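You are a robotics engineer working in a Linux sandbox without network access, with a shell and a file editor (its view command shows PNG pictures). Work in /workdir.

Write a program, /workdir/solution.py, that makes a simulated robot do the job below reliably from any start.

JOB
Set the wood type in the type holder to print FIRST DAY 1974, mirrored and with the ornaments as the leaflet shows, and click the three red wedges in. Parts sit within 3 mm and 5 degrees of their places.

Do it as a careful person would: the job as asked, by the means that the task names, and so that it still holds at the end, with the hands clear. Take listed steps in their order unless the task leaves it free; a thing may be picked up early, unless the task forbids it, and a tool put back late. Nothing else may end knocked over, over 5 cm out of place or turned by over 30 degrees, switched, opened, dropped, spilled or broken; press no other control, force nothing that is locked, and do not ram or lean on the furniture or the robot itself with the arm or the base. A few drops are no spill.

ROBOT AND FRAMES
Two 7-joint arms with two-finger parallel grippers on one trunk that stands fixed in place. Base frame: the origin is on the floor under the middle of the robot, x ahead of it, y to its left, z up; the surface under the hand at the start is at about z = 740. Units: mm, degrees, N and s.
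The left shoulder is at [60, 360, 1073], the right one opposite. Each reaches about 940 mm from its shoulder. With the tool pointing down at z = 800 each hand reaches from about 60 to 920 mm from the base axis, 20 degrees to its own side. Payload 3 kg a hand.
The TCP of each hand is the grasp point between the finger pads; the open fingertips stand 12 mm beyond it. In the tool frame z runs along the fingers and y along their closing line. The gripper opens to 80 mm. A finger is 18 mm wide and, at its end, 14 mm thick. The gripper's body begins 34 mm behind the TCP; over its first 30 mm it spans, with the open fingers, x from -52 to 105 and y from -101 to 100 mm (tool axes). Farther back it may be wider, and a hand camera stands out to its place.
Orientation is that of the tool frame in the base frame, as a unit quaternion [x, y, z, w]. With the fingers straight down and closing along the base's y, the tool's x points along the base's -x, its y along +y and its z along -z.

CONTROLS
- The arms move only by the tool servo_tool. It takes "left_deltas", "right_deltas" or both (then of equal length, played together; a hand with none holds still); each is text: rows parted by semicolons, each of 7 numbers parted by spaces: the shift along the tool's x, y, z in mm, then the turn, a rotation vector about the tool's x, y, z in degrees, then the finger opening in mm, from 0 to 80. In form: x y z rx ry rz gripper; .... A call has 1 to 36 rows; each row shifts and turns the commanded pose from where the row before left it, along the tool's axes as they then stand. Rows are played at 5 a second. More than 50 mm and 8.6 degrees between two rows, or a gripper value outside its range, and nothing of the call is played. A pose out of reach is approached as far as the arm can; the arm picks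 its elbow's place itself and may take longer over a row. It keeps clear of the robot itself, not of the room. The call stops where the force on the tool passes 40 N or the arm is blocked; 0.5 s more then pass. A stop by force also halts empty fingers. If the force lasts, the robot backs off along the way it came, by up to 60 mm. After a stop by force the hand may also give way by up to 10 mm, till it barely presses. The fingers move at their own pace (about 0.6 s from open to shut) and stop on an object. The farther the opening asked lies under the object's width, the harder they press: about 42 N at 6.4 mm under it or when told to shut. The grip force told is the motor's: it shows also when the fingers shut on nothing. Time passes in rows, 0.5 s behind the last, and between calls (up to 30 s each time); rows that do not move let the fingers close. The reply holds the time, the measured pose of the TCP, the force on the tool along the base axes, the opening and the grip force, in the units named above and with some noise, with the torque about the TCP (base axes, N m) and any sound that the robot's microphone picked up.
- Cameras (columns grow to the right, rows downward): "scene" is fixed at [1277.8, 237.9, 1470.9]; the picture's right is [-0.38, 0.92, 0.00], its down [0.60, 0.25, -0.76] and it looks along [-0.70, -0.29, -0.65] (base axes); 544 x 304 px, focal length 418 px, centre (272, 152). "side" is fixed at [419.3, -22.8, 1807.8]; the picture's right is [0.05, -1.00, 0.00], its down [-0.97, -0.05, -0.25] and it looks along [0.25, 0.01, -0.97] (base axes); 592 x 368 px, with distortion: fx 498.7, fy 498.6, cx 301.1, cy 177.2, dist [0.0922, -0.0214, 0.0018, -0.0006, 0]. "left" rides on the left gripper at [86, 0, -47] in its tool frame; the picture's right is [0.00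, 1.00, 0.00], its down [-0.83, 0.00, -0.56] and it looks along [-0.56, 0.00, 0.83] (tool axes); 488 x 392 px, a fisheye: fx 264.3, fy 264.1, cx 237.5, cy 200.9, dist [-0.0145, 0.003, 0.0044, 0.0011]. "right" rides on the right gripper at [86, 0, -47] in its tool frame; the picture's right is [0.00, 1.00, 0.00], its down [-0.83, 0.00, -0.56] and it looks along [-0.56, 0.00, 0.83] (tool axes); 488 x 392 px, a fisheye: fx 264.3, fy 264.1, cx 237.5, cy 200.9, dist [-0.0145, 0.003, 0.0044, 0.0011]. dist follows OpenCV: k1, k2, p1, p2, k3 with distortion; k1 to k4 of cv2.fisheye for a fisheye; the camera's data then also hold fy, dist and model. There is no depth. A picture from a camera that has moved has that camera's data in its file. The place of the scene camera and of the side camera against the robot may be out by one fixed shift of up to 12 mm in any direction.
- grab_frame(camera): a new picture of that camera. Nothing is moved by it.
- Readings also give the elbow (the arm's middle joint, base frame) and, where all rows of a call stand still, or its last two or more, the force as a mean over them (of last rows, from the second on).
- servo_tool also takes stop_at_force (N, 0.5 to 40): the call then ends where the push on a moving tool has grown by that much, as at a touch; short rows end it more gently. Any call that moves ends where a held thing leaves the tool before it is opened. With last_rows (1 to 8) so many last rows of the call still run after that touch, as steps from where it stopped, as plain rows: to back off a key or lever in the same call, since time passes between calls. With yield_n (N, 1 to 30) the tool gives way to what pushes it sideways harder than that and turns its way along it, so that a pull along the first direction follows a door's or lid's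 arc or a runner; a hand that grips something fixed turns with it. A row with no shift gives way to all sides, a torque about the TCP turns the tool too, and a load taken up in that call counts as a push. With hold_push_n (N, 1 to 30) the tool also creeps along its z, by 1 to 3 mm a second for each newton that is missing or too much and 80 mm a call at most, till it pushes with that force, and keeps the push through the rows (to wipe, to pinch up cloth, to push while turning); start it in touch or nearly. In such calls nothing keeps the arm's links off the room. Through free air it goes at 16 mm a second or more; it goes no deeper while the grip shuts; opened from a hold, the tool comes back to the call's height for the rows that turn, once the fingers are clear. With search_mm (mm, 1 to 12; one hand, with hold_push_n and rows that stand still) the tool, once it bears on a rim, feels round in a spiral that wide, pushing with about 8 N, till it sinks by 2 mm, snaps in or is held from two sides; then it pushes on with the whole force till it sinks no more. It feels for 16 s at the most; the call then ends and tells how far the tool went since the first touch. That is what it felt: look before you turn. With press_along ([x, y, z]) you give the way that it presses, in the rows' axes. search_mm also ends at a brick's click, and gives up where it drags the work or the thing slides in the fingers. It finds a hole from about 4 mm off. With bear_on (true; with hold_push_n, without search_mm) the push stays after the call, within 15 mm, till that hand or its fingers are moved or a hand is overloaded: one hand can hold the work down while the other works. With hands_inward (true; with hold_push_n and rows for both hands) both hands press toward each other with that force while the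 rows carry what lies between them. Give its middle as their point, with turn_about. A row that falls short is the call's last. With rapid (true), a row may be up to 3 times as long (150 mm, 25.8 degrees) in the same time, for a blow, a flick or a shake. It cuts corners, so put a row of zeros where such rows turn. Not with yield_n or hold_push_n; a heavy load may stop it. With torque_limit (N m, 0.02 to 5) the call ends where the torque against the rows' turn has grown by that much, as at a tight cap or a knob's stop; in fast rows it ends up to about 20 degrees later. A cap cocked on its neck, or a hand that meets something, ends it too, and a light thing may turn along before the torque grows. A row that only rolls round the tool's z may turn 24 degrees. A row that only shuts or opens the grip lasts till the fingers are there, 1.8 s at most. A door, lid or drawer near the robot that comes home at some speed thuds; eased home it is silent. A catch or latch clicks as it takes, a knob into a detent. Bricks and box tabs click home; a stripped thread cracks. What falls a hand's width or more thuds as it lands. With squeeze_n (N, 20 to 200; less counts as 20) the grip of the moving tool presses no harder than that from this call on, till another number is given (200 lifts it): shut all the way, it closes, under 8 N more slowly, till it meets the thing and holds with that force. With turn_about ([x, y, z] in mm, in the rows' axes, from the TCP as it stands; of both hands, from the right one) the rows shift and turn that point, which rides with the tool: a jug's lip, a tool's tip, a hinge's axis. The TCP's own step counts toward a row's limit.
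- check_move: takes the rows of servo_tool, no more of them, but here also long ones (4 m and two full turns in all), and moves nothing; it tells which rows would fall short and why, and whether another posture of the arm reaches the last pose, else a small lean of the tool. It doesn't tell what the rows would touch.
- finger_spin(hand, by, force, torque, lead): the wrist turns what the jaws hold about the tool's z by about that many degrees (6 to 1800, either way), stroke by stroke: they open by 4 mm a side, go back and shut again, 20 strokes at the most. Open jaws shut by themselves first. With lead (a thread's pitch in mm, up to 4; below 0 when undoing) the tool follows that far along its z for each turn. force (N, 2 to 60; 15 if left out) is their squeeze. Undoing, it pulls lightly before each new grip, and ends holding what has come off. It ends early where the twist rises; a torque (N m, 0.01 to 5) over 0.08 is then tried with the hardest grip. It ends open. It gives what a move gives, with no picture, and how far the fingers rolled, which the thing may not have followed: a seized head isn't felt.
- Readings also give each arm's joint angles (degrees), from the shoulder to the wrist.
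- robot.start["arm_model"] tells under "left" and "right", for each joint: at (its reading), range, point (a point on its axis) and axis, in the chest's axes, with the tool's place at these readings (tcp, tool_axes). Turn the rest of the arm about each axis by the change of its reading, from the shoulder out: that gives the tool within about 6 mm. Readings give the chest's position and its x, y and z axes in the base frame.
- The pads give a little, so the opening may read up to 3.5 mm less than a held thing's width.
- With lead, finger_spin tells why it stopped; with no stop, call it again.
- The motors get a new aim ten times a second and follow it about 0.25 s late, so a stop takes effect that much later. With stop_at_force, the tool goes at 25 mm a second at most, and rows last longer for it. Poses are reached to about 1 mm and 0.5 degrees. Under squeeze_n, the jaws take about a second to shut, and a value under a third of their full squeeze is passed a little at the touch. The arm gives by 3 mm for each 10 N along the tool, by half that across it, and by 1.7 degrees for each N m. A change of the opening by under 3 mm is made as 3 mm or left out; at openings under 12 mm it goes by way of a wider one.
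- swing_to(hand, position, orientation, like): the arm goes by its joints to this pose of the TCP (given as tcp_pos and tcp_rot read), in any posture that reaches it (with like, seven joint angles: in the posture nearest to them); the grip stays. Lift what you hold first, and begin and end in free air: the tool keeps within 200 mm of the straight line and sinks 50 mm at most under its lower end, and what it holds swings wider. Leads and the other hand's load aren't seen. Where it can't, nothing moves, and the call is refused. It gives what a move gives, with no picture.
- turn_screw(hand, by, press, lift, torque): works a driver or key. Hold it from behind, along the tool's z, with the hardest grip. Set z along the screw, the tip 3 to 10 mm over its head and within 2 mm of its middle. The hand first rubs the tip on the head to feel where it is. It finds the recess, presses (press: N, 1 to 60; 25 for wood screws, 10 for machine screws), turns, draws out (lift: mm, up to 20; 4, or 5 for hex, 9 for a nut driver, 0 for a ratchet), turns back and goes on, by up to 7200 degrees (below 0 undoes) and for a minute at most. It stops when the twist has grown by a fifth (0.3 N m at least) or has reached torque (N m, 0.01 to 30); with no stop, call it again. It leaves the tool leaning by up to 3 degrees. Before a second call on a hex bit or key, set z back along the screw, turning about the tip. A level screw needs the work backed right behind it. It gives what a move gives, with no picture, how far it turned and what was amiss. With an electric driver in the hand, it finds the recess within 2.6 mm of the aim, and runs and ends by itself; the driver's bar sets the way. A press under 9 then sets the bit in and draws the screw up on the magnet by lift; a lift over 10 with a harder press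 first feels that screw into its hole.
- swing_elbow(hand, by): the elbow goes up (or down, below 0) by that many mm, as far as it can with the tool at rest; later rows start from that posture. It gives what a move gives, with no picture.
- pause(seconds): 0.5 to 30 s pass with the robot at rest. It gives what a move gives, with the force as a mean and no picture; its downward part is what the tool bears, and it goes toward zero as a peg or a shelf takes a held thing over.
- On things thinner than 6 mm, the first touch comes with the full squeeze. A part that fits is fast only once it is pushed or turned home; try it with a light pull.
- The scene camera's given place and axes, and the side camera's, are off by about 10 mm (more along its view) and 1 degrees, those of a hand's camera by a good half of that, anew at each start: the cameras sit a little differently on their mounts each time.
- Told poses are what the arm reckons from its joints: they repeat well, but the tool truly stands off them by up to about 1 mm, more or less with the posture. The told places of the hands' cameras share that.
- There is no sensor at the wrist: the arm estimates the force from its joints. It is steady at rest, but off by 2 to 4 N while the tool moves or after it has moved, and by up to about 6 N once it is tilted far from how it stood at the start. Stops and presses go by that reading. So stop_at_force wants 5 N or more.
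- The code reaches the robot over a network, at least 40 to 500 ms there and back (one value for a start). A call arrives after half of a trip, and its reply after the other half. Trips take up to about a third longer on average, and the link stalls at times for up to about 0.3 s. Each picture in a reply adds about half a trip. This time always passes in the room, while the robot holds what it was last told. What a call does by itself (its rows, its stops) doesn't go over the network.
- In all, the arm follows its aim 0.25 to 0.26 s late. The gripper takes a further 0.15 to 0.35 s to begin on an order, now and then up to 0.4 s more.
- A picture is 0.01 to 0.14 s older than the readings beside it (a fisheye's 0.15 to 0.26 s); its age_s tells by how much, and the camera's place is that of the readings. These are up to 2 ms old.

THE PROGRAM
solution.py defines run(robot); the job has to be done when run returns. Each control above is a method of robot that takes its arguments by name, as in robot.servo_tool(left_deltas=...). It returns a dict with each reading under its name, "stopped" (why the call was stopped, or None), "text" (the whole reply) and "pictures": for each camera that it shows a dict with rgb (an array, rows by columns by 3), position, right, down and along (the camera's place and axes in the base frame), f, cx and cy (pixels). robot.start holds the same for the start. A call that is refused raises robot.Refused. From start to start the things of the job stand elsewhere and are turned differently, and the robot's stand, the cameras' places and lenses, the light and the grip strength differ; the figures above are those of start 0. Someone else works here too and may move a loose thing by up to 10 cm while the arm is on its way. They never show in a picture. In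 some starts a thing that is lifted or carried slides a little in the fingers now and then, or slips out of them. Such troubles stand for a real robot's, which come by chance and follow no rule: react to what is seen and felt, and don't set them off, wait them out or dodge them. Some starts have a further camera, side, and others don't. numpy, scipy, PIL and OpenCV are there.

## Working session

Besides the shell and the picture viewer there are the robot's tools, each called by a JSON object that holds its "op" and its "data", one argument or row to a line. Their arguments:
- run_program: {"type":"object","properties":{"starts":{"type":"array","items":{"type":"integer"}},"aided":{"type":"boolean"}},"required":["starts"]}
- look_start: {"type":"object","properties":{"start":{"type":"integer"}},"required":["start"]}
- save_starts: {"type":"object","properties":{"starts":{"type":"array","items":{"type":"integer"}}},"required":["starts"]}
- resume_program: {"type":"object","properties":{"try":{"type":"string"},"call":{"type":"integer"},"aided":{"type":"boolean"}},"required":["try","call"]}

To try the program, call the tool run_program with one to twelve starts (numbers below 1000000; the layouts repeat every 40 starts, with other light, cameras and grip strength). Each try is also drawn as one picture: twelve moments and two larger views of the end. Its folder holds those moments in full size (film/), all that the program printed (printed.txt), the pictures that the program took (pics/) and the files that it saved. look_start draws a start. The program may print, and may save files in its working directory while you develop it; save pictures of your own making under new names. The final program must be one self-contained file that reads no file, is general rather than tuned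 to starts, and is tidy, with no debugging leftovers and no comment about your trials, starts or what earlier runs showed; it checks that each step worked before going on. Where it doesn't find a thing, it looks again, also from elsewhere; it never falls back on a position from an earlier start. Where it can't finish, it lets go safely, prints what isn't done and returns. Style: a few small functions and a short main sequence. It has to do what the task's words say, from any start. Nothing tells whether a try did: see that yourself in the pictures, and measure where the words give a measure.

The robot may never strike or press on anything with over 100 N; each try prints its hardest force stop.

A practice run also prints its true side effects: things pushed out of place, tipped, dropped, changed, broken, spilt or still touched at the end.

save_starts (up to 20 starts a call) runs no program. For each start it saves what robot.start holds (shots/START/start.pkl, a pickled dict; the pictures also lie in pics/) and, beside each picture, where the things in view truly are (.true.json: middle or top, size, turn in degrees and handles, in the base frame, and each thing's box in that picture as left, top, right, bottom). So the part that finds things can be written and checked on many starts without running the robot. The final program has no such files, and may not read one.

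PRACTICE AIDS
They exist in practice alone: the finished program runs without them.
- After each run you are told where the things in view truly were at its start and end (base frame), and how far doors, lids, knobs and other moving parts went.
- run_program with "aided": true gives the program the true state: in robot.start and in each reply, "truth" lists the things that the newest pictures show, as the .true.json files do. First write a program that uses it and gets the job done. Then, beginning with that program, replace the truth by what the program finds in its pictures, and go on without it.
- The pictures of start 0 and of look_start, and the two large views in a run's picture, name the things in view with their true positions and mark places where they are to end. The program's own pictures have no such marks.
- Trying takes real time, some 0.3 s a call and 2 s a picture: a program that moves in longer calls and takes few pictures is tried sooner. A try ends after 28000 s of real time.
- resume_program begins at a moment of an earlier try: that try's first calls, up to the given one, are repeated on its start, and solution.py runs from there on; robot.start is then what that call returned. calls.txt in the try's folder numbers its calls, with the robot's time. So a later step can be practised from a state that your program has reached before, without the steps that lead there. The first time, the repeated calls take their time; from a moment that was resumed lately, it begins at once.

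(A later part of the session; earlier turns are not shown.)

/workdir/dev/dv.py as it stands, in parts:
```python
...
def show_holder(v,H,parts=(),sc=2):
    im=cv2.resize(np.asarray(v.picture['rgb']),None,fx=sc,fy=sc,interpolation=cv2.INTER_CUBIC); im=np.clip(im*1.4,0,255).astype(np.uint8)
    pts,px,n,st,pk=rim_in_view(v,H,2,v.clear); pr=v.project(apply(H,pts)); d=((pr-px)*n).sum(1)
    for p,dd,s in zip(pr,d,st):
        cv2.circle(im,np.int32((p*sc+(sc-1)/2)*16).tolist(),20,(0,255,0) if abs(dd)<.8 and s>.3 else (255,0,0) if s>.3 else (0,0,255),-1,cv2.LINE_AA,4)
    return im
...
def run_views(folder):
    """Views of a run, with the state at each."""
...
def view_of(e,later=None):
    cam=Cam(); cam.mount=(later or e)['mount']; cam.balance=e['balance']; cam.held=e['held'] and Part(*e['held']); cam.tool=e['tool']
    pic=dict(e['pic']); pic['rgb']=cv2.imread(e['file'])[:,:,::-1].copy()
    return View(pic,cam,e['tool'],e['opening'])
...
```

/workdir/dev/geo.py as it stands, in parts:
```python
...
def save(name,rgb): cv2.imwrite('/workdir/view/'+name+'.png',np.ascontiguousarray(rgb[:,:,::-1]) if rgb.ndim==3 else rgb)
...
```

```bash
cd /workdir; cat dev/parts/d_parts.py dev/parts/e_hand.py dev/parts/f_scene.py
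```

```text
# ---------------------------------------------------------------- finding the parts


def slant(view, points):
    """How many degrees from straight down the view looks at the points."""
    return np.degrees(np.arccos(unit(view.eye - points)[..., 2]))


def coloured_spots(views, leaflets):
    """Places on the table where all views that can tell show a small wooden or red thing."""
    points = grid(np.arange(250, 1050, 2), np.arange(-600, 750, 2), TABLE + 13)
    least, disc = np.full(points.shape[:2], np.inf, np.float32), cv2.getStructuringElement(cv2.MORPH_ELLIPSE, (37, 37))
    for view in views:
        valid = (view.sample(view.clear, points) > 0.9) & (slant(view, points) < 62) & ~screened(view, points, leaflets)
        colour = view.sample(np.maximum(view.wood, view.red), points)
        colour -= 2 * cv2.morphologyEx(cv2.GaussianBlur(colour, (0, 0), 2), cv2.MORPH_OPEN, disc)
        share = cv2.GaussianBlur(colour * valid, (0, 0), 3) / (cv2.GaussianBlur(view.sample(view.grey, points), (0, 0), 15) + 20)
        least = np.where(cv2.erode(np.uint8(valid), np.ones((7, 7))) > 0, np.minimum(least, share), least)
    least[np.isinf(least)] = 0
    peaks = (least == cv2.dilate(least, np.ones((15, 15)))) & (least > 0.05)
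    return points[peaks][np.argsort(-least[peaks])]


def likely_parts(view, spot, kinds, rests=(np.eye(4),)):
    """Parts of these kinds round the spot that look like what the view shows there, the likeliest first."""
    tries = []
    for kind in kinds:
        slack = 0.75 * radius_of(kind)
        patch = Patch(view, np.r_[spot[:2], TABLE + BODY / 2], radius_of(kind) + slack)
        colour, cut = patch.read(view.colour_of(kind)) * patch.read(view.clear), round(slack * patch.scale)
        for rest, yaw in product(rests, range(0, 180 if kind in SAME_BOTH_WAYS and len(rests) == 1 else 360, 15)):
            at = upright(*spot[:2], TABLE, yaw) @ rest
            score, row, column = best_match(colour, patch.draw(kind, at).sum(axis=0)[cut:-cut, cut:-cut])
            rays = patch.points[patch.size // 2 + np.array([row - cut, 0]), patch.size // 2 + np.array([column - cut, 0])] - view.eye
            there, here = rays * (TABLE + BODY / 2 - view.eye[2]) / rays[:, 2:]
            tries.append(Part(kind, shifted(at, there - here), -score))
    return sorted(tries, key=lambda part: part.misfit)


def recognise(views, spot, others, kinds=None, number=5, **search):
    """The part that fits best at a spot, with the misfits of the kinds that come close."""
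    near = grid(spot[0] + np.arange(-6, 7, 3), spot[1] + np.arange(-6, 7, 3), spot[2])
    red = views[0].sample(views[0].red, near).mean() > views[0].sample(views[0].wood, near).mean()
    kinds, chosen = kinds or [kind for kind in KINDS if (kind == "wedge") == red], []
    for part in likely_parts(views[0], spot, kinds, **search):
        if len(chosen) < number and not any(alike(part, other, 40) for other in chosen):
            chosen.append(part)
    fits = sorted((fit_part(views, part, others) for part in chosen), key=lambda part: part.misfit)
    fits[0].rivals = {part.kind: part.misfit for part in fits[::-1]}
    return fits[0]


def alike(part, other, degrees):
    """Whether two parts are of one kind and turned alike."""
    turns = [np.linalg.norm(turn_of(inverse(other.pose) @ at)) for at in same_looking(part.kind, part.pose)]
    return part.kind == other.kind and min(turns) < degrees


def same_looking(kind, at):
    return [at, at @ upright(0, 0, 0, 180)] if kind in SAME_BOTH_WAYS else [at]


def best_views(views, spot, leaflets, number=2):
    """The views that show a spot largest."""
    round_it = np.add(spot, rectangle(0, 0, 24, 24))
    good = [view for view in views if view.shows(round_it) and not screened(view, round_it, leaflets).any()]
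    return sorted(good, key=lambda view: np.linalg.norm(view.eye - spot) ** 2 / (view.eye[2] - spot[2]))[:number]


# ---------------------------------------------------------------- the hands

DOWN = pose(turn=(0, 180, 0))
TIP = 12.0
TRAVEL = TABLE + 70
SQUEEZE = 25


class Setback(Exception):
    """A step has not worked, and has to be planned anew."""


class GiveUp(Exception):
    """The job can't be finished."""


def pointing(position, heading=0.0, pitch=0.0, roll=0.0):
    """A tool pose with the fingers down, or pitched forward and rolled leftward, and the camera behind them."""
    return upright(*position, heading) @ pose(turn=(roll, 0, 0)) @ pose(turn=(0, -pitch, 0)) @ DOWN


def at_height(tool, z):
    return shifted(tool, (0, 0, z - tool[2, 3]))


def hand_boxes(opening):
    """Middles and half sizes of the boxes that fingers, body, camera and wrist fill, in the tool's frame."""
    half = opening / 2
    boxes = [((-9, half, -10), (9, half + 14, TIP)), ((-11, half + 4, -34), (11, half + 27, -8))]
    boxes += [(np.multiply(low, (1, -1, 1)), np.multiply(high, (1, -1, 1))) for low, high in boxes]
    boxes += [((-33, -101, -100), (33, 101, -34)), ((-52, -22, -100), (-33, 22, -34)),
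              ((33, -22, -100), (105, 22, -28)), ((-65, -65, -330), (65, 65, -100))]
    low, high = np.array(boxes, float).transpose(1, 0, 2)
    return (low + high) / 2, np.abs(high - low) / 2


def lowest(tool, opening):
    """The height of the hand's lowest corner."""
    middles, halves = hand_boxes(opening)
    return float((apply(tool, middles)[:, 2] - halves @ np.abs(tool[2, :3])).min())


def clearance(tool, opening, obstacles):
    """How far the hand is from the table and from the nearest obstacle point."""
    middles, halves = hand_boxes(opening)
    points = (obstacles - tool[:3, 3]) @ tool[:3, :3]
    points = points[(np.abs(points[:, :2]) < 125).all(axis=1)]
    outside = np.maximum(np.abs(points[:, None] - middles) - halves, 0)
    return min(np.sqrt((outside ** 2).sum(axis=2).min(initial=1e4)), lowest(tool, opening) - TABLE)


class Hand:
    """One arm with its gripper and its camera."""

    def __init__(self, robot, name):
        self.robot, self.name, self.reading = robot, name, robot.start
        self.side = 1 if name == "left" else -1
        self.shoulder = np.array([60, 360 * self.side, 1073])
        self.park = pointing((350, 500 * self.side, 980))
        self.opening, self.held = 80.0, None
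        self.mount = self.balance = None

    @property
    def tool(self):
        tool = pose(self.reading[f"{self.name}_tcp_pos"])
        tool[:3, :3] = Rotation.from_quat(self.reading[f"{self.name}_tcp_rot"]).as_matrix()
        return tool

    @property
    def width(self):
        return self.reading[f"{self.name}_grip_width"]

    def look(self):
        picture = self.robot.grab_frame(camera=self.name)["pictures"][self.name]
        view = View(picture, self, self.tool, self.width)
        LOG.view(view)  # DEBUG
        return view

    def wrist_middle(self, tool):
        """The heading that the tool has at this place with the wrist in the middle of its range."""
        return np.degrees(np.arctan2(*(tool[:3, 3] - self.shoulder)[1::-1])) - 45 * self.side

    def heading(self, tool):
        middle = self.wrist_middle(tool)
        return middle + wrapped(np.degrees(np.arctan2(-tool[0, 1], tool[1, 1])) - middle)

    def leeway(self, tool):
        """How much stretch or turn of the wrist is left at this pose; below 0 it is out of reach."""
        along = tool[:3, 2]
        back = self.shoulder - (tool[:3, 3] - 207 * along)
        stretch = np.linalg.norm(back - 88 * unit(back - along * (back @ along)))
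        return min(713 - stretch, 156 - abs(self.heading(tool) - self.wrist_middle(tool)), tool[1, 3] * self.side + 290)

    def line(self, start, end, step=45.0):
        """Poses from start to end, a row apart, that turn the way the wrist can."""
        first, last = (np.r_[at[:3, 3], self.heading(at), turn_of(upright(0, 0, 0, -self.heading(at)) @ at @ DOWN)]
                       for at in (start, end))
        count = int(max(np.linalg.norm((last - first)[:3]) / step, np.linalg.norm((last - first)[3:]) / 8)) + 1
        return [upright(*at[:4]) @ pose(turn=at[4:]) @ DOWN for at in np.linspace(first, last, count + 1)[1:]]

    def rows(self, poses):
        steps = [inverse(a) @ b for a, b in zip(poses, poses[1:])]
        return [" ".join(f"{value:.3f}" for value in (*step[:3, 3], *turn_of(step), self.opening)) for step in steps]

    def can_follow(self, poses):
        poses = [self.tool, *poses[::-1][::len(poses) // 36 + 1][::-1]]
        return "short" not in self.robot.check_move(**{f"{self.name}_deltas": "; ".join(self.rows(poses))})["text"]

    def play(self, poses, rest=1, **options):
        """Moves through the poses; gives why it was stopped, or None."""
        rows = self.rows([self.tool, *poses] + [poses[-1]] * rest)
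        for first in range(0, len(rows), 36):
            deltas = {f"{self.name}_deltas": "; ".join(rows[first:first + 36])}
            self.reading = self.robot.servo_tool(**deltas, squeeze_n=SQUEEZE, **options)
            LOG.move(self, poses[-1], options)  # DEBUG
            if self.reading["stopped"]:
                return self.reading["stopped"]
        return None

    def move(self, target, step=45.0, **options):
        return self.play(self.line(self.tool, target, step), **options)

    def shift(self, vector, step=45.0, **options):
        return self.move(shifted(self.tool, vector), step, **options)

    def off(self, target):
        """How far the tool is from a pose, with a degree counted as half a mm."""
        miss = inverse(target) @ self.tool
        return max(np.linalg.norm(miss[:3, 3]), np.linalg.norm(turn_of(miss)) / 2)

    def settle(self, target, across=0.4, along=0.7):
        """Comes to the target again and again from one side, which cancels the joints' sticking."""
        for _ in range(6):
            miss = np.abs(apply(inverse(target), self.tool[:3, 3]))
            if miss[1] < across and max(miss[0], miss[2]) < along:
                return
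            aside = shifted(target, (3, 3, 3))
            self.play([*self.line(self.tool, aside), aside, target], rest=2)

    def lower(self, z, step, force):
        """Goes straight down to this height; tells whether it got there without touching anything."""
        return not self.move(at_height(self.tool, z), step, stop_at_force=force)

    def set_fingers(self, opening):
        self.opening = min(opening, 80.0)
        self.play([self.tool], rest=2)


# ---------------------------------------------------------------- what is where


def box_points(at, low, high, spacing):
    """Points that fill a box."""
    axes = [np.linspace(a, b, int((b - a) / spacing) + 2) if b > a else a for a, b in zip(low, high)]
    return apply(at, grid(*axes).reshape(-1, 3))


def leaflet_points(leaflet, with_kit):
    """Points on a leaflet and the sides of its stand, and on the room that a kit takes up before it."""
    half, foot = SHEET[0] / 2, upright(*leaflet[:2, 3], TABLE, yaw_of(leaflet))
    points = [box_points(leaflet, (0, -half, -6), (0, half, SHEET[1]), 8)]
    for side in (-140, 140):
        behind = box_points(foot, (0, side, 0), (170, side, 250), 15)
        points.append(behind[apply(inverse(leaflet), behind)[:, 0] > 0])
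    if with_kit:
        points += [box_points(foot, (-238, -220, 50), (0, 0, 50), 12), box_points(foot, (-150, -196, 78), (-120, 0, 78), 12)]
    return np.vstack(points)


class Scene:
    """All that is known about the table: leaflets, holder, loose parts, and the parts set into the holder."""

    def __init__(self, robot):
        self.hands = [Hand(robot, "left"), Hand(robot, "right")]
        self.leaflets, self.fixtures = [], np.zeros((0, 3))
        self.holder, self.area = None, None
        self.loose, self.set = [], []

    @property
    def seated(self):
        return [Part(part.kind, self.holder @ part.pose, seated=True) for part in self.set]

    def obstacles(self, without=None):
        points = [self.fixtures, box_points(self.holder, (-88, -56, 0), (88, 56, 0), 5)]
        for part in self.loose + self.seated:
            if part is not without:
                width, depth = KINDS[part.kind][:2]
                points.append(box_points(part.pose, (-width / 2, -depth / 2, 0), (width / 2, depth / 2, FACE), 8))
        return np.vstack(points)


def route(scene, hand, start, end):
    """Poses that lead above the parts and round the leaflets from start to end, or None."""
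    start_up, end_up = (at_height(at, max(at[2, 3], TRAVEL)) for at in (start, end))
    needed = min(6.0, *(clearance(at, hand.opening, scene.fixtures) - 1 for at in (start, start_up, end_up, end)))
    exits = [(0, 0, 0), (-60, 0, 0), (-130, 0, 0), (-110, 70, 0), (-110, -70, 0), (-220, 0, 40)]
    for out, into in sorted(product(exits, exits), key=lambda pair: np.abs(pair).sum()):
        corners = [start, start_up, shifted(start_up, out), shifted(end_up, into), end_up, end]
        legs = [(a, b) for a, b in zip(corners, corners[1:]) if not np.allclose(a, b)]
        fine = (at for a, b in legs for at in hand.line(a, b, 15))
        if min(at[0, 3] for at in corners) > 330 and all(clearance(at, hand.opening, scene.fixtures) >= needed for at in fine):
            return [at for a, b in legs for at in hand.line(a, b)] or [end]
    return None


def travel(scene, hand, target):
    """Takes the hand to the target, with the other one out of the way."""
    for other in scene.hands:
        if other is not hand and other.off(other.park) > 30:
            other.play(route(scene, other, other.tool, other.park) or other.line(other.tool, other.park))
    poses = route(scene, hand, hand.tool, target)
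    if poses is None:
        raise Setback("there is no free way")
    stopped = hand.play(poses, rest=2)
    if stopped or hand.off(target) > 6:
        raise Setback(stopped or "the arm falls short")


def locate_leaflets(scene, views):
    """Finds the job's leaflet, and that of the neighbouring kit if one stands to its left."""
    own = find_leaflet(views, LEAFLETS[0])
    if own is not None:
        x, y = own[:2, 3]
        other = find_leaflet(views, LEAFLETS[1], (x - 50, x + 60), (y + 200, y + 1200))
        scene.leaflets = [own] if other is None else [own, other]
        scene.fixtures = np.vstack([leaflet_points(leaflet, leaflet is other) for leaflet in scene.leaflets])


def possible(scene, hand, tool):
    return hand.leeway(tool) > 0 and clearance(tool, 80, scene.fixtures) > 20


def look_from(scene, hand, targets):
    """Views from those of the targets that the hand can get to."""
    views = []
    for target in targets:
        while hand.leeway(target) < 15 and apart(target[:3, 3], hand.shoulder) > 650:
            target = shifted(target, 10 * unit((hand.shoulder - target[:3, 3]) * (1, 1, 0)))
        if possible(scene, hand, target):
            travel(scene, hand, target)
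            views.append(hand.look())
    return views


def survey(scene, offset=0):
    """Views of the whole table from both hands."""
    views = []
    for hand, lanes in zip(scene.hands, ((450, 290, 130), (-310, -140, 30))):
        places = [(x + offset, y - offset, 910) for n, y in enumerate(lanes) for x in (470, 615, 760)[::(-1) ** n]]
        hand.opening = 80.0
        views += look_from(scene, hand, [pointing(place) for place in places])
    return views


def locate_holder(scene, view, near=True):
    """Measures the holder in this view, where it was or where it has been moved to; tells whether it was seen."""
    parts = scene.seated + ([carried(view.camera)] if view.camera.held else [])
    holder, share = fit_holder(view, scene.holder, parts)
    if share < 0.75:
        rough = search_holder([view], scene.leaflets, scene.holder[:2, 3], (240, 240))
        if rough is not None:
            parts[:len(scene.set)] = [Part(part.kind, rough @ part.pose) for part in scene.set]
            holder, share = fit_holder(view, rough, parts, (10, 8, 6, 4, 3, 2, 2))
    LOG.holder(scene, holder, share)  # DEBUG
    if share >= 0.75:
        scene.holder = holder
    return share >= 0.75


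def carried(hand):
    return Part(hand.held.kind, hand.tool @ hand.held.pose)


def holder_lookout(scene, hand, turn, aside):
    """A pose from which the hand sees the whole holder, turned and set aside as asked."""
    heading = np.degrees(np.arctan2(*(scene.holder[:3, 3] - hand.shoulder)[1::-1])) + turn
    target = pointing(apply(upright(*scene.holder[:3, 3], heading), (-25, aside, 125)), heading)
    for _ in range(40):
        if hand.leeway(target) < 15 or not possible(scene, hand, target):
            target = shifted(target, 10 * unit((hand.shoulder - target[:3, 3]) * (1, 1, 0)))
    return target


def calibrate(scene, hand):
    """Finds how the camera really sits on the hand, from views of the holder from several sides."""
    views, holders = [], []
    for turn, aside in [(-85, 0), (-40, 55), (0, -55), (40, 55), (85, 0), (60, -40), (0, 40), (-60, -40)] * 2:
        for view in look_from(scene, hand, [holder_lookout(scene, hand, turn, aside)]):
            rough = search_holder([view], scene.leaflets, scene.holder[:2, 3], (240, 240))
            holder, share = (None, 0) if rough is None else fit_holder(view, rough, (), (10, 8, 6, 4, 3, 2, 2), trust=0.02)
            if share > 0.8 and view.shows(apply(holder, rectangle(0, 0, 150, 90))):
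                views, holders, scene.holder = views + [view], holders + [holder], rough
        while len(views) >= 5:
            mount, holder, misses = solve_mount(hand, views, holders)
            LOG.say("mount", hand.name, (inverse(hand.mount) @ mount)[:3, 3], turn_of(inverse(hand.mount) @ mount), misses)  # DEBUG
            if misses.max() < 2.5:
                hand.mount, scene.holder = mount, holder
                return
            views, holders = views[1:], holders[1:]
    raise Setback("the holder can't be measured")


def note_new_parts(scene, views, near=None):
    """Adds the parts that the views show and that aren't known yet."""
    def unknown(spot):
        on_holder = np.all(np.abs(apply(inverse(scene.holder), spot)[:2]) < (100, 68))
        return not on_holder and all(apart(spot, part.middle) > radius_of(part.kind) for part in scene.loose)

    spots = [spot for spot in coloured_spots(views, scene.leaflets) if near is None or apart(spot, near) < 130]
    for spot in spots:
        sources = best_views(views, spot, scene.leaflets)
        if unknown(spot) and sources:
            others = [Part("R", upright(*other[:2], TABLE, 0)) for other in spots if apart(other, spot) > 30 and unknown(other)]
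            part = recognise(sources, spot, others + scene.loose + scene.seated)
            LOG.part("new", part)  # DEBUG
            if part.misfit < 0.23 and all(apart(part.middle, other.middle) > 12 for other in scene.loose):
                scene.loose.append(part)


def look_round(scene):
    """Finds the leaflets, the holder and the parts, and calibrates the cameras on the way."""
    overview = []
    for hand, y in zip(scene.hands, (380, -100)):
        overview += look_from(scene, hand, [pointing((450, y, 1000), pitch=25)])
    locate_leaflets(scene, overview)
    for offset in (0, 40, -40):
        views = survey(scene, offset)
        scene.holder = search_holder(views, scene.leaflets)
        if scene.holder is not None:
            break
    else:
        raise Setback("the holder can't be found")
    for hand in scene.hands[::-1]:
        calibrate(scene, hand)
    locate_leaflets(scene, overview + views[2::3])
    note_new_parts(scene, views)
    scene.area = cv2.convexHull(np.float32([part.middle[:2] for part in scene.loose] + [scene.holder[:2, 3]]))
```

```bash
cd /workdir; cat dev/parts/g_plan.py dev/parts/h_job.py
```

```text
# ---------------------------------------------------------------- planning

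GRIP_HEIGHT = 15.5
OVER_TYPE = FLOOR + BODY + 1.0


def places():
    """Kind and pose in the holder's frame of all the type, in the leaflet's order, and of the three wedges."""
    result = []
    for (x, y, length, _), line in zip(POCKETS, LINES):
        kinds = line if line == ["waves"] else line + ["wedge"]
        widths = np.array([KINDS[kind][0] for kind in kinds])
        widths += (length - widths.sum()) / len(kinds)
        middles = x + length / 2 - np.cumsum(widths) + widths / 2
        result += [Part(kind, pose((middle, y, FLOOR - RIM))) for kind, middle in zip(kinds, middles)]
    return sorted(result, key=lambda place: place.kind == "wedge")


@dataclass(frozen=True)
class Grip:
    """A way to hold an upright part: the tool's heading, pitch and roll against it, and the fingertips' height."""
    heading: float
    pitch: float = 0.0
    roll: float = 0.0
    height: float = GRIP_HEIGHT

    @cached_property
    def hold(self):
        """The tool's pose in the part's frame."""
        return pointing((0, 0, self.height), self.heading, self.pitch, self.roll) @ pose((0, 0, -TIP))

    @property
    def awkwardness(self):
        return abs(self.pitch) / 8 + abs(wrapped(self.heading, 90)) / 5 + abs(self.roll) / 3


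SETTING_GRIPS = [Grip(heading, pitch) for heading, pitch in product((0, 180), (0, 8, -8))]
FETCHING_GRIPS = sorted((Grip(*angles, 13.0) for angles in product(range(0, 360, 9), (0, 10, 20, -10, -20, -28, -35, -42), (0, 9, -9, 18, -18))),
                        key=lambda grip: grip.awkwardness)


def span(kind, hold):
    """The room that a part takes between the fingers."""
    return float(np.abs(hold[:3, 1]) @ (*KINDS[kind][:2], BODY / 2))


def opening_for(kind, hold):
    return min(span(kind, hold) + 9, 80.0)


def strain(hand, tool, opening, obstacles):
    """A cost that grows as a pose, or the way down to it, gets tight; infinite where it can't be had."""
    leeway = hand.leeway(tool)
    if leeway < 0:
        return np.inf
    room = min(clearance(at, opening, obstacles) for at in (tool, at_height(tool, max(TRAVEL, tool[2, 3]))))
    return np.inf if room < 1.5 else 10 / room + 20 / (leeway + 6)


def release_pose(seat, opening):
    """The tool's pose above a part's seat where the fingers stay clear of the type round it."""
    return shifted(seat, (0, 0, max(OVER_TYPE - lowest(seat, opening), 0.5)))


def best_seat(scene, hand, place, hold):
    """The cost of setting a part, held like this, into its place, and its pose there in the holder's frame."""
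    opening = opening_for(place.kind, hold)
    costs = [(strain(hand, release_pose(scene.holder @ seat @ hold, opening), opening, scene.fixtures), seat)
             for seat in same_looking(place.kind, place.pose)]
    return min(costs, key=lambda cost: cost[0])


def settings(scene, place):
    """Cost, hand and grip of each way to set a part into this place."""
    options = [(best_seat(scene, hand, place, grip.hold)[0] + 3 * grip.awkwardness, hand, grip) for hand, grip in product(scene.hands, SETTING_GRIPS)]
    return [option for option in options if option[0] < np.inf]


def takings(options, part, obstacles):
    """Those of the options with which the part can be taken up, with that cost added, the easiest first."""
    costs = [(cost + strain(hand, part.pose @ grip.hold, opening_for(part.kind, grip.hold), obstacles), hand, grip) for cost, hand, grip in options]
    return sorted((option for option in costs if option[0] < np.inf), key=lambda option: option[0])


def ways_to_take(scene, part, place):
    """Hands and grips for a part, the best first: those that can set it, then those that can only fetch it."""
    obstacles = scene.obstacles(without=part)
    near = obstacles[np.linalg.norm(obstacles - part.middle, axis=1) < 300]
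    yield from takings(settings(scene, place), part, near)
    for first in range(0, len(FETCHING_GRIPS), 200):
        options = [(grip.awkwardness, hand, grip) for hand, grip in product(scene.hands, FETCHING_GRIPS[first:first + 200])]
        yield from takings(options, part, near)[:10]


def free_spots(scene, obstacles):
    """Places among the parts with plenty of room, the handiest for both hands first."""
    spots = [spot for spot in grid(np.arange(400, 800, 20), np.arange(-300, 400, 20), TABLE).reshape(-1, 3)
             if cv2.pointPolygonTest(scene.area, (spot[0], spot[1]), True) > -40]
    room = KDTree(obstacles[:, :2]).query(np.array(spots)[:, :2])[0]
    costs = [apart(spot, (560, scene.holder[1, 3] / 2)) - 6 * min(free, 70) for spot, free in zip(spots, room)]
    return [spots[n] for n in np.argsort(costs) if room[n] > 35]


def stopover(scene, hand, place, hold):
    """A pose on the table for a part that is held like this, from which it can be taken on to its place; or None."""
    options, obstacles = settings(scene, place), scene.obstacles()
    for spot in free_spots(scene, obstacles)[:90:3]:
        near, tries = obstacles[np.linalg.norm(obstacles - spot, axis=1) < 300], []
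        for yaw in range(0, 360, 20):
            part = Part(place.kind, upright(*spot, yaw))
            cost = strain(hand, part.pose @ hold, opening_for(place.kind, hold), near)
            tries += [(cost + onward[0], yaw) for onward in takings(options, part, near)[:1]] if cost < np.inf else []
        if tries:
            return upright(*spot, min(tries)[1])
    return None


# ---------------------------------------------------------------- the steps of the job

GOOD_FIT = 0.23


def candidate(scene, kind):
    """The loose part that is likeliest to be of this kind; looks over the table again if there is none."""
    for offset in (40, -40, 0, None):
        found = [part for part in scene.loose if part.kind == kind]
        if found:
            return min(found, key=lambda part: part.misfit + apart(part.middle, scene.holder[:3, 3]) / 3000)
        doubtful = [part for part in scene.loose if not part.sure and part.rivals.get(kind, 9) < part.misfit + 0.05]
        if doubtful:
            return min(doubtful, key=lambda part: part.rivals[kind] - part.misfit)
        if offset is not None:
            scene.loose = []
            note_new_parts(scene, survey(scene, offset))
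    raise GiveUp(f"no {kind} can be found")


def approach(scene, part, place):
    """Takes a hand to above the part, turned for the best grip; gives that hand and the grip."""
    for _, hand, grip in ways_to_take(scene, part, place):
        tool, hand.opening = part.pose @ grip.hold, opening_for(part.kind, grip.hold)
        poses = route(scene, hand, hand.tool, tool)
        if poses and hand.can_follow(poses):
            LOG.say("approach", part.kind, hand.name, grip)  # DEBUG
            travel(scene, hand, at_height(tool, TRAVEL))
            return hand, grip
    raise GiveUp(f"the {part.kind} can't be reached")


def look_closely(scene, hand, part):
    """The part as a look from close by shows it; what else is new there is noted too."""
    view = hand.look()
    scene.loose.remove(part)
    seen = recognise([view], part.middle, scene.loose + scene.seated)
    LOG.part("close", seen)  # DEBUG
    if seen.misfit < GOOD_FIT and all(apart(seen.middle, other.middle) > 12 for other in scene.loose):
        seen.sure = True
        scene.loose.append(seen)
    note_new_parts(scene, [view], near=part.middle)
    if seen not in scene.loose or not alike(seen, part, 20) or apart(seen.middle, part.middle) > 8:
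        raise Setback(f"the {part.kind} isn't as it was seen before")
    seen.pose = min(same_looking(seen.kind, seen.pose), key=lambda at: np.linalg.norm(turn_of(inverse(part.pose) @ at)))
    return seen


def measure_hold(scene, hand, view):
    """Finds how the part sits in the fingers now."""
    axes, freedoms = view.tool[:3, :3].T, np.zeros((6, 6))
    freedoms[:3, :3], freedoms[3:, 3:] = axes, 4 * axes
    square = np.abs(hand.held.pose[1, :3]).max() > 0.995
    for chosen in ([0, 1, 2, 4] if square else [0, 1, 2, 3, 4, 5], [0, 1]):
        seen = fit_part([view], carried(hand), scene.loose + scene.seated, freedoms[chosen])
        change = inverse(view.tool) @ seen.pose @ inverse(hand.held.pose) @ pose(hand.held.middle)
        LOG.say("hold", seen.kind, chosen, "change", change[:3, 3] - hand.held.middle, turn_of(change), "misfit", seen.misfit)  # DEBUG
    if seen.misfit < GOOD_FIT:
        hand.held = Part(seen.kind, inverse(view.tool) @ seen.pose)
    return seen.misfit < GOOD_FIT


def take(scene, hand, part, grip):
    """Grips the part and lifts it."""
    tool = part.pose @ grip.hold
    if strain(hand, tool, hand.opening, scene.obstacles(without=part)) == np.inf:
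        raise Setback("there is no room for this grip")
    hand.settle(at_height(tool, tool[2, 3] + 14), 0.8, 1.0)
    if not hand.lower(tool[2, 3], 5, 8):
        raise Setback("the fingers have met something")
    hand.set_fingers(0)
    if not min(KINDS[part.kind][:2]) - 4 < hand.width < span(part.kind, grip.hold) + 2:
        raise Setback("the fingers haven't got the part")
    scene.loose.remove(part)
    hand.held = Part(part.kind, inverse(shifted(tool, (0, 0, hand.tool[2, 3] - tool[2, 3]))) @ part.pose)
    if hand.move(at_height(hand.tool, TRAVEL), step=15) or not measure_hold(scene, hand, hand.look()):
        raise Setback("the part hasn't come along")


def let_go(hand):
    """Opens the fingers just enough, and lifts them off."""
    opening = opening_for(hand.held.kind, inverse(hand.held.pose))
    hand.held = None
    hand.set_fingers(opening)
    hand.move(at_height(hand.tool, TRAVEL), step=20, rest=2)


def put_down(scene, hand, place):
    """Stands the held part on the table, where it can be taken up again to be set."""
    spot = stopover(scene, hand, place, inverse(hand.held.pose))
    if spot is None:
        raise Setback("there is no room to put the part down")
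    travel(scene, hand, at_height(spot @ inverse(hand.held.pose), TRAVEL))
    measure_hold(scene, hand, hand.look())
    tool = spot @ inverse(hand.held.pose)
    if not hand.move(shifted(tool, (0, 0, 4)), step=10, stop_at_force=8):
        hand.shift((0, 0, -0.5 - (hand.tool[2, 3] - tool[2, 3])), step=1, stop_at_force=5)
    scene.loose.append(Part(hand.held.kind, spot, sure=True))
    let_go(hand)


def aim_at(scene, hand, place):
    """Brings the held part over its place; gives the tool's pose with the part seated, or None if it can't be set so."""
    for _ in range(4):
        hold = inverse(hand.held.pose)
        cost, seat = best_seat(scene, hand, place, hold)
        tool = scene.holder @ seat @ hold
        LOG.say("aim", cost, "lift", release_pose(tool, hand.width)[2, 3] - tool[2, 3])  # DEBUG
        if cost == np.inf or abs(hold[1, 1]) < 0.99 or release_pose(tool, hand.width)[2, 3] - tool[2, 3] > RIM - FLOOR - 2:
            return None
        if hand.off(at_height(tool, TRAVEL)) < 6:
            return tool
        travel(scene, hand, at_height(tool, TRAVEL))
        view = hand.look()
        if not measure_hold(scene, hand, view):
            raise Setback("the part isn't in the fingers")
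        if not locate_holder(scene, view):
            find_holder_again(scene, hand)
    return None


def find_holder_again(scene, hand):
    for turn in (0, 60, -60):
        if any(locate_holder(scene, view) for view in look_from(scene, hand, [shifted(holder_lookout(scene, hand, turn, 0), (0, 0, 60))])):
            return
    raise GiveUp("the holder can't be found")


def insert(scene, hand, tool):
    """Lowers the held part into its pocket a little way from its neighbour, and slides it up to it."""
    along, across = scene.holder[:3, :2].T
    start, end = {"waves": (0.0, 0.0), "wedge": (1.2, 1.2)}.get(hand.held.kind, (3.8, 1.4))
    depth = release_pose(tool, hand.width)[2, 3]
    hand.settle(shifted(tool, (0, 0, FACE + 3) - start * along), 0.25)
    if not hand.lower(depth, 2, 5):
        LOG.say("RIM", hand.tool[2, 3] - tool[2, 3])  # DEBUG
        here = shifted(hand.tool, (0, 0, -1.5))
        hand.play([shifted(here, across * k) for k in (0, 0.8, 1.6, 0.8, 0, -0.8, -1.6, -0.8, 0)])
        if not hand.lower(depth, 2, 5):
            raise Setback("the part doesn't go into its pocket")
    if start != end:
        hand.shift(along * (along @ (tool - hand.tool)[:3, 3] - end), step=1)
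    hand.set_fingers(hand.width + 3.6)
    hand.held = None
    hand.move(at_height(hand.tool, TRAVEL), step=15, rest=2)


def check_seat(scene, hand, place):
    """Whether the part is seen to stand in its place."""
    view = hand.look()
    scene.set.append(place)
    locate_holder(scene, view)
    *others, wanted = scene.seated
    seen = fit_part([view], wanted, others)
    miss = inverse(wanted.pose) @ seen.pose
    LOG.say("seat", place.kind, miss[:3, 3], "yaw", yaw_of(miss), "misfit", seen.misfit)  # DEBUG


def press_wedge(scene, hand, place):
    """Pushes a wedge down with the shut fingertips."""
    tool = hand.tool
    hand.set_fingers(0)
    top = scene.holder @ place.pose @ pose((-4, 0, WEDGE_HEIGHT))
    tool = shifted(tool, top[:3, 3] - apply(tool, (0, 0, TIP)))
    hand.move(at_height(tool, TRAVEL))
    hand.move(shifted(tool, (0, 0, 12)), step=10, stop_at_force=8)
    hand.move(shifted(tool, (0, 0, -3)), step=1, stop_at_force=5)
    hand.move(shifted(tool, (0, 0, -9)), step=1, stop_at_force=28)
    hand.move(at_height(tool, TRAVEL))


def set_part(scene, place):
    """Gets a part of the right kind into the place."""
    for _ in range(12):
        hand = None
        try:
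            part = candidate(scene, place.kind)
            hand, grip = approach(scene, part, place)
            part = look_closely(scene, hand, part)
            if part.kind != place.kind:
                continue
            take(scene, hand, part, grip)
            tool = aim_at(scene, hand, place) if grip in SETTING_GRIPS else None
            if tool is None:
                put_down(scene, hand, place)
                continue
            insert(scene, hand, tool)
            check_seat(scene, hand, place)
            if place.kind == "wedge":
                press_wedge(scene, hand, place)
                scene.set.pop(); check_seat(scene, hand, place)
            return
        except Setback as setback:
            LOG.say("SETBACK", setback)  # DEBUG
            if hand and hand.held:
                raise GiveUp(str(setback))
            if hand:
                hand.set_fingers(40)
                hand.move(at_height(hand.tool, TRAVEL))
    raise GiveUp(f"the {place.kind} can't be set")


def run(robot):
    scene = Scene(robot)
    LOG.start(scene)  # DEBUG
    try:
        look_round(scene)
        for place in places():
            set_part(scene, place)
    except (GiveUp, Setback) as trouble:
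        print("Not done:", trouble)
    for hand in scene.hands:
        travel(scene, hand, hand.park)
```

```bash
cd /workdir; cat dev/dbg.py dev/dv.py dev/ed.py dev/exp.sh dev/exp/_head.py; ls runs | tail -20; ls runs/017_start12; df -h /workdir | tail -1
```

```text
import numpy as np, pickle, time, sys
np.set_printoptions(precision=2,suppress=True,linewidth=200)
class Log:
    def __init__(s): s.on=False; s.views=[]; s.t0=time.time(); s.scene=None; s.f=None
    def start(s,scene): s.on=True; s.scene=scene; s.f=open('debug.txt','w'); s.v=open('views.pkl','wb'); s.n=0
    def say(s,*a):
        if s.on: print('%4d'%(time.time()-s.t0),*[('%.2f'%x if isinstance(x,(float,np.floating)) else x) for x in a],file=s.f,flush=True)
    def view(s,v):
        if not s.on: return
        sc=s.scene; h=v.camera
        pickle.dump(dict(n=s.n,hand=h.name,pic={k:x for k,x in v.picture.items() if k!='rgb'},tool=v.tool,opening=v.opening,mount=h.mount,balance=h.balance,mounts={x.name:x.mount for x in sc.hands},balances={x.name:x.balance for x in sc.hands},
            held=h.held and (h.held.kind,h.held.pose),holder=sc.holder,leaflets=sc.leaflets,area=sc.area,loose=[(p.kind,p.pose,p.misfit) for p in sc.loose],set=[(p.kind,p.pose) for p in sc.set]),s.v); s.v.flush()
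        s.say('view',s.n,h.name); s.n+=1
    def move(s,h,target,opt):
        if not s.on: return
        r=h.reading; extra=[l for l in r['text'].split('\n') if not l.startswith(('left','right','chest','t:'))]
        s.say('  move',h.name[0],target[:3,3],'hd %.0f'%h.heading(target),'err',h.tool[:3,3]-target[:3,3],'w %.1f'%h.width,'F',np.array(r[h.name+'_force']),'t',r['t'],opt or '',extra or '')
    def part(s,tag,p):
        if s.on: s.say(tag,p.kind,p.middle,'yaw %.1f'%np.degrees(np.arctan2(p.pose[1,0],p.pose[0,0])),'up %.2f'%p.pose[2,2],'misfit',p.misfit)
    def holder(s,sc,h,share):
        if s.on: s.say('holder',h[:3,3],'yaw %.2f'%np.degrees(np.arctan2(h[1,0],h[0,0])),'tilt',np.degrees(h[2,:2]),'share',share)
LOG=Log()
import pickle, time, sys, os, json, glob
import numpy as np, cv2
import core as C
from core import *
from geo import save, tile, load
np.set_printoptions(precision=2,suppress=True,linewidth=160)
class Cam:
    def __init__(s,m=None): s.mount=None; s.balance=None
def toolof(rep,h):
    T=pose(rep[h+'_tcp_pos']); T[:3,:3]=Rotation.from_quat(rep[h+'_tcp_rot']).as_matrix(); return T
def logviews(path,cams):
    L=pickle.load(open(path,'rb'))
    for e in L: e['view']=View(e['pic'],cams[e['hand']],toolof(e['rep'],e['hand']),e['rep'][e['hand']+'_grip_width'])
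    return L
def show_fit(view,part,others=(),n=130):
    s=Sighting(view,part,others); d=s.patch.draw(part.kind,part.pose).sum(0)
    rgb=s.patch.read(np.asarray(view.picture['rgb'])); e=np.zeros(s.used.shape,np.float32); 
    if s.used.any(): e[s.used]=s.errors(part.kind,part.pose)
    a=np.clip(cv2.resize(rgb,(n,n),interpolation=cv2.INTER_CUBIC)*1.3,0,255).astype(np.uint8)
    b=cv2.resize(np.clip(128+e*200,0,255).astype(np.uint8)*s.used,(n,n),interpolation=cv2.INTER_NEAREST)
    cs,_=cv2.findContours(np.uint8(cv2.resize(d,(n,n),interpolation=cv2.INTER_CUBIC)>.5),cv2.RETR_LIST,cv2.CHAIN_APPROX_NONE); cv2.drawContours(a,cs,-1,(0,255,0),1)
    cv2.putText(a,'%s %.2f'%(part.kind,part.misfit),(2,12),0,.4,(255,255,0),1)
    return np.vstack([a,np.dstack([b]*3)])
def show_holder(v,H,parts=(),sc=2):
    im=cv2.resize(np.asarray(v.picture['rgb']),None,fx=sc,fy=sc,interpolation=cv2.INTER_CUBIC); im=np.clip(im*1.4,0,255).astype(np.uint8)
    pts,px,n,st,pk=rim_in_view(v,H,2,v.clear); pr=v.project(apply(H,pts)); d=((pr-px)*n).sum(1)
    for p,dd,s in zip(pr,d,st):
        cv2.circle(im,np.int32((p*sc+(sc-1)/2)*16).tolist(),20,(0,255,0) if abs(dd)<.8 and s>.3 else (255,0,0) if s>.3 else (0,0,255),-1,cv2.LINE_AA,4)
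    return im
NAMES={'letter f type':'F','letter i type':'I','letter r type':'R','letter s type':'S','letter t type':'T','letter d type':'D','letter a type':'A','letter y type':'Y'}
def truth_of(s):
    out={}
    for f in glob.glob(f'/workdir/shots/{s%40}/pics/*.true.json'):
        t=json.load(open(f)); t=t if isinstance(t,list) else t['things']
        for x in t: out[(x['name'],tuple(np.round(np.array(x['centre'][:2])/5)))]=x
    return list(out.values())

def run_views(folder):
    """Views of a run, with the state at each."""
    out=[]; f=open(folder+'/views.pkl','rb')
    while True:
        try: out.append(pickle.load(f))
        except Exception: break
    pics=[p for p in sorted(glob.glob(folder+'/pics/*.png'),key=lambda p:int(os.path.basename(p).split('_')[0])) if p.endswith(('_left.png','_right.png'))]
    pics=pics[-len(out):]
    for e,p in zip(out,pics):
        e['file']=p
    return out
def view_of(e,later=None):
    cam=Cam(); cam.mount=(later or e)['mount']; cam.balance=e['balance']; cam.held=e['held'] and Part(*e['held']); cam.tool=e['tool']
    pic=dict(e['pic']); pic['rgb']=cv2.imread(e['file'])[:,:,::-1].copy()
    return View(pic,cam,e['tool'],e['opening'])
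def crop(view,point,r=40,n=360):
    px=view.project(point); rgb=np.asarray(view.picture['rgb']); 
    k=r*view.focal[0]/np.linalg.norm(view.eye-point)
    M=np.array([[2*k/n,0,px[0]-k],[0,2*k/n,px[1]-k]])
    return np.clip(cv2.warpAffine(rgb,M,(n,n),flags=cv2.INTER_CUBIC|cv2.WARP_INVERSE_MAP)*1.3,0,255).astype(np.uint8)
def sub(f,a,b,n=1):
    p='/workdir/dev/parts/'+f; s=open(p).read(); assert a in s,(f,a); open(p,'w').write(s.replace(a,b) if n==0 else s.replace(a,b,n))
def between(f,a,b,new):
    p='/workdir/dev/parts/'+f; s=open(p).read(); i=s.index(a); j=s.index(b,i+1) if b else len(s); open(p,'w').write(s[:i]+new+s[j:])
#!/bin/sh
cat /workdir/dev/parts/[a-z]_*.py > /workdir/dev/core.py; cat /workdir/dev/core.py /workdir/dev/exp/_head.py /workdir/dev/exp/$1.py > /workdir/solution.py


import pickle
def load_states(folder):
    out=[]; f=open('/workdir/runs/'+folder+'/views.pkl','rb')
    while True:
        try: out.append(pickle.load(f))
        except Exception: return out
def resumed(robot,folder,n):
    L=load_states(folder); e=L[n]; scene=Scene(robot); LOG.start(scene)
    for hand in scene.hands:
        mine=[x for x in L[:n+1] if x['hand']==hand.name]
        later=[x for x in L if x['hand']==hand.name]
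        if 'mounts' in e: hand.mount=e['mounts'][hand.name]; hand.balance=e['balances'][hand.name]
        elif later: hand.mount=later[-1]['mount']; hand.balance=mine[-1]['balance']
        hand.opening=hand.width
        if e['hand']==hand.name and e['held']: hand.held=Part(*e['held']); hand.opening=0
    scene.holder=e['holder']; scene.leaflets=e['leaflets']; scene.area=e['area']
    scene.fixtures=np.vstack([leaflet_points(l,i>0) for i,l in enumerate(scene.leaflets)])
    scene.loose=[Part(*p) for p in e['loose']]; scene.set=[Part(*p) for p in e['set']]
    return scene
def truth(reply,*names):
    for t in reply.get('truth',[]):
        if not names or any(n in t['name'] for n in names): LOG.say('TRUTH',t['name'],t.get('centre'),t.get('size'),t.get('turn'),{k:v for k,v in t.items() if k not in('name','centre','size','turn','box')})
005_start0
006_start0
007_start0
008_start12
008_start16
008_start32
008_start33
008_start5
010_start12
011_start12
012_start12
013_start12
014_start12
015_start12
016_start18
016_start29
016_start33
016_start8
017_start12
017_start8
calls.txt
debug.txt
film
film.png
pics
printed.txt
solution.py
views.pkl
/dev/vda        252G  2.1G   80G   3% /
```

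```bash
cd /workdir; grep -v '  move' runs/017_start12/debug.txt | tail -70 | cut -c1-200; ls runs/017_start12/pics | wc -l
```

```text
1154 view 182 left
1154 holder [658.78  68.47 761.76] yaw 88.12 tilt [ 0.09 -0.46] share 1.00
1154 aim 0.47 lift 6.58
1160 view 183 left
1161 hold star [0, 1, 2, 4] change [-0.18 -0.05  0.19] [ 0.    0.51 -0.  ] misfit 0.06
1161 hold star [0, 1] change [ 0.01 -0.06  0.  ] [-0. -0. -0.] misfit 0.06
1161 holder search 0.27 664.78 86.47 246
1161 holder [658.78  68.47 761.76] yaw 88.12 tilt [ 0.09 -0.46] share 0.00
1167 view 184 left
1167 holder [658.95  68.37 761.61] yaw 88.07 tilt [ 0.   -0.51] share 1.00
1167 aim 0.47 lift 6.80
1174 view 185 left
1174 hold star [0, 1, 2, 4] change [-0.37  0.04  0.31] [ 0.   1.3 -0. ] misfit 0.06
1174 hold star [0, 1] change [-0.02  0.03  0.  ] [-0.  0. -0.] misfit 0.06
1174 holder search 0.26 667.95 80.37 240
1174 holder [658.95  68.37 761.61] yaw 88.07 tilt [ 0.   -0.51] share 0.00
1180 view 186 left
1180 holder [658.92  68.45 761.51] yaw 88.09 tilt [ 0.03 -0.44] share 1.00
1180 aim 0.47 lift 6.89
1186 view 187 left
1187 hold star [0, 1, 2, 4] change [-0.19  0.01  0.23] [-0.    0.37  0.  ] misfit 0.06
1187 hold star [0, 1] change [ 0.05  0.01 -0.  ] [-0.  0.  0.] misfit 0.06
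1187 holder search 0.26 667.92 80.45 240
1187 holder [658.92  68.45 761.51] yaw 88.09 tilt [ 0.03 -0.44] share 0.00
1194 view 188 left
1194 holder [658.81  68.64 761.46] yaw 88.10 tilt [ 0.04 -0.48] share 1.00
1199 view 189 left
1199 hold star [0, 1, 2, 4] change [-0.38  0.07  0.17] [ 0.   -0.83  0.  ] misfit 0.08
1199 hold star [0, 1] change [-0.12  0.06  0.  ] [0. 0. 0.] misfit 0.08
1209 approach star left Grip(heading=180, pitch=0, roll=0.0, height=15.5)
1211 view 190 left
1212 close star [520.32  39.98 750.2 ] yaw 98.7 up 1.00 misfit 0.11
1221 view 191 left
1221 hold star [0, 1, 2, 4] change [-0.43  0.38 -0.3 ] [ 0.   -0.57 -0.  ] misfit 0.08
1221 hold star [0, 1] change [-0.72  0.39  0.  ] [ 0. -0. -0.] misfit 0.08
1221 aim 0.47 lift 6.32
1225 view 192 left
1225 hold star [0, 1, 2, 4] change [ 0.47 -0.04 -0.32] [ 0.    0.06 -0.  ] misfit 0.06
1225 hold star [0, 1] change [ 0.09 -0.03  0.  ] [-0. -0.  0.] misfit 0.06
1225 holder search 0.27 667.81 83.64 240
1225 holder [658.81  68.64 761.46] yaw 88.10 tilt [ 0.04 -0.48] share 0.00
1230 view 193 left
1230 holder [658.87  68.53 761.52] yaw 88.08 tilt [ 0.01 -0.47] share 1.00
1230 aim 0.47 lift 6.30
1234 view 194 left
1234 hold star [0, 1, 2, 4] change [ 0.48 -0.06 -0.4 ] [-0.   -0.05  0.  ] misfit 0.06
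1234 hold star [0, 1] change [ 0.01 -0.05  0.  ] [-0. -0.  0.] misfit 0.06
1234 holder search 0.26 667.87 80.53 240
1234 holder [658.87  68.53 761.52] yaw 88.08 tilt [ 0.01 -0.47] share 0.00
1239 view 195 left
1239 holder [658.7   68.48 761.46] yaw 88.10 tilt [ 0.01 -0.47] share 1.00
1239 aim 0.47 lift 6.35
1244 view 196 left
1244 hold star [0, 1, 2, 4] change [ 0.34 -0.   -0.29] [0.   0.13 0.  ] misfit 0.06
1244 hold star [0, 1] change [-0.02  0.    0.  ] [ 0. -0. -0.] misfit 0.06
1244 holder search 0.27 667.70 83.48 240
1244 holder [658.7   68.48 761.46] yaw 88.10 tilt [ 0.01 -0.47] share 0.00
1248 view 197 left
1248 holder [658.8   68.52 761.6 ] yaw 88.08 tilt [-0.02 -0.5 ] share 1.00
1248 aim 0.47 lift 6.24
1253 view 198 left
1253 hold star [0, 1, 2, 4] change [ 0.42 -0.04 -0.37] [ 0.   -0.16  0.  ] misfit 0.06
1253 hold star [0, 1] change [-0.   -0.04  0.  ] [-0. -0.  0.] misfit 0.06
1253 holder search 0.26 667.80 80.52 240
1253 holder [658.8   68.52 761.6 ] yaw 88.08 tilt [-0.02 -0.5 ] share 0.00
1259 view 199 left
1259 holder [658.73  68.58 761.63] yaw 88.09 tilt [-0.   -0.43] share 1.00
1264 view 200 left
1264 hold star [0, 1, 2, 4] change [ 0.18  0.03 -0.24] [-0.   -0.64  0.  ] misfit 0.08
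1264 hold star [0, 1] change [-0.05  0.04  0.  ] [-0.  0.  0.] misfit 0.08
410
```

View /workdir/runs/017_start12/film.png

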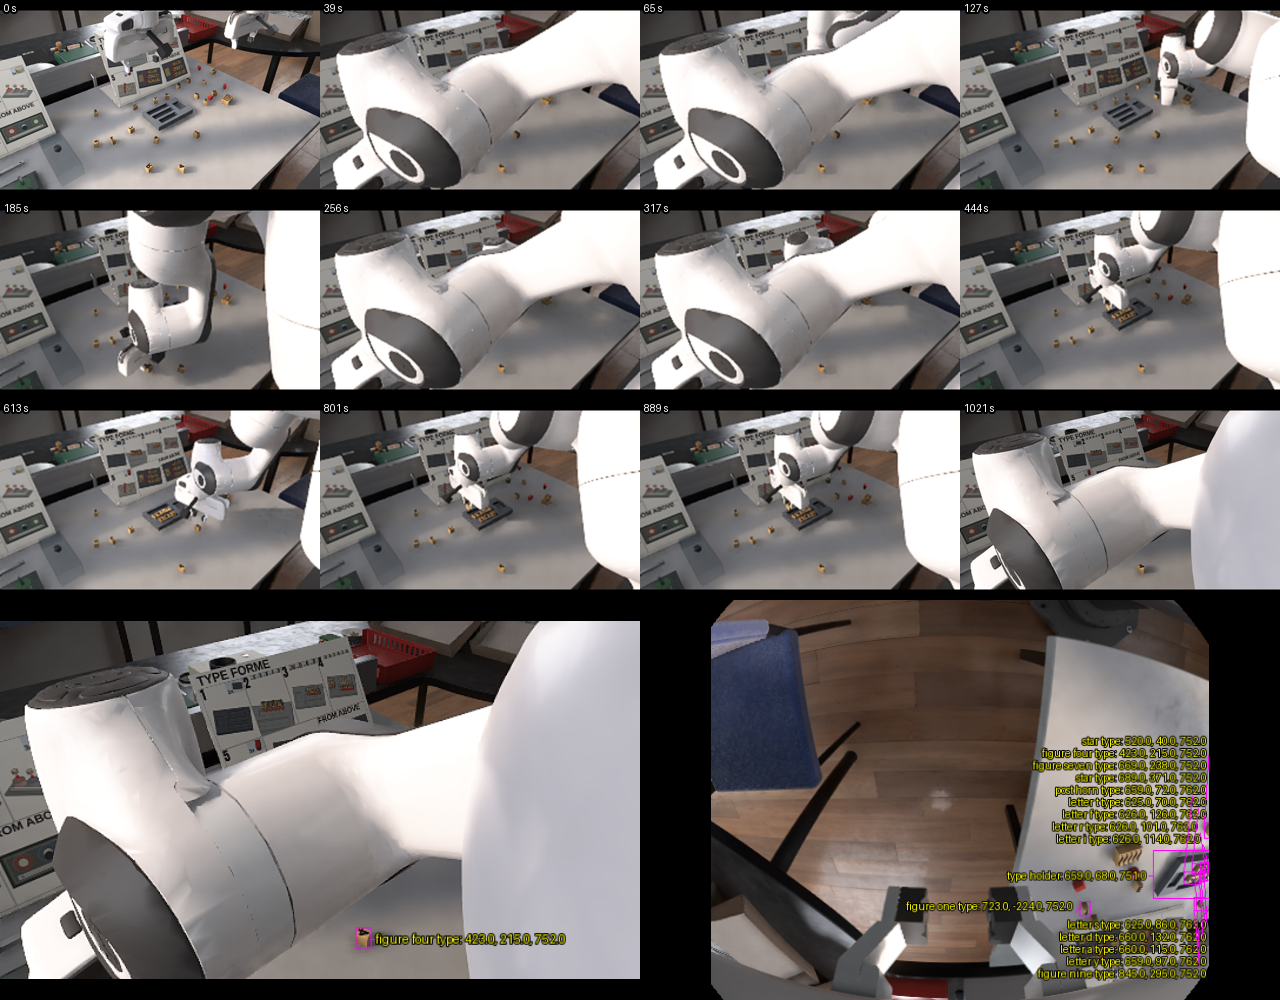

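```bash
cd /workdir/dev; cat > t40.py <<'E'
from dv import *
L=run_views('/workdir/runs/017_start12')
ims=[]
for n in (183,184):
    e=L[n]; v=view_of(e); ims.append(show_holder(v,e['holder'],sc=1.5) if 0 else cv2.resize(show_holder(v,e['holder']),None,fx=.7,fy=.7,interpolation=cv2.INTER_AREA))
L=run_views('/workdir/runs/017_start8')
for n in (len(L)-2,len(L)-3):
    e=L[n]; v=view_of(e); ims.append(cv2.resize(show_holder(v,e['holder']),None,fx=.7,fy=.7,interpolation=cv2.INTER_AREA))
save('a',np.vstack([np.hstack(ims[:2]),np.hstack(ims[2:])]))
E
python3 t40.py; grep -n "def save" -A6 geo.py; grep -n "def tile" -A10 geo.py
```

```text
50:def save(name,rgb): cv2.imwrite('/workdir/view/'+name+'.png',np.ascontiguousarray(rgb[:,:,::-1]) if rgb.ndim==3 else rgb)
51-def corr(p,m):
52-    q=dict(p); A=axes(p); q['position']=p['position']+A@m[:3]; B=A@Rot.from_rotvec(np.radians(m[3:])).as_matrix()
53-    q['right'],q['down'],q['along']=B.T; return q
54-def tile(ims,cols):
55-    h=max(i.shape[0] for i in ims); w=max(i.shape[1] for i in ims)
56-    ims=[cv2.copyMakeBorder(i,0,h-i.shape[0]+2,0,w-i.shape[1]+2,0) for i in ims]
54:def tile(ims,cols):
55-    h=max(i.shape[0] for i in ims); w=max(i.shape[1] for i in ims)
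56-    ims=[cv2.copyMakeBorder(i,0,h-i.shape[0]+2,0,w-i.shape[1]+2,0) for i in ims]
57-    while len(ims)%cols: ims.append(np.zeros_like(ims[0]))
58-    return np.vstack([np.hstack(ims[i:i+cols]) for i in range(0,len(ims),cols)])
```

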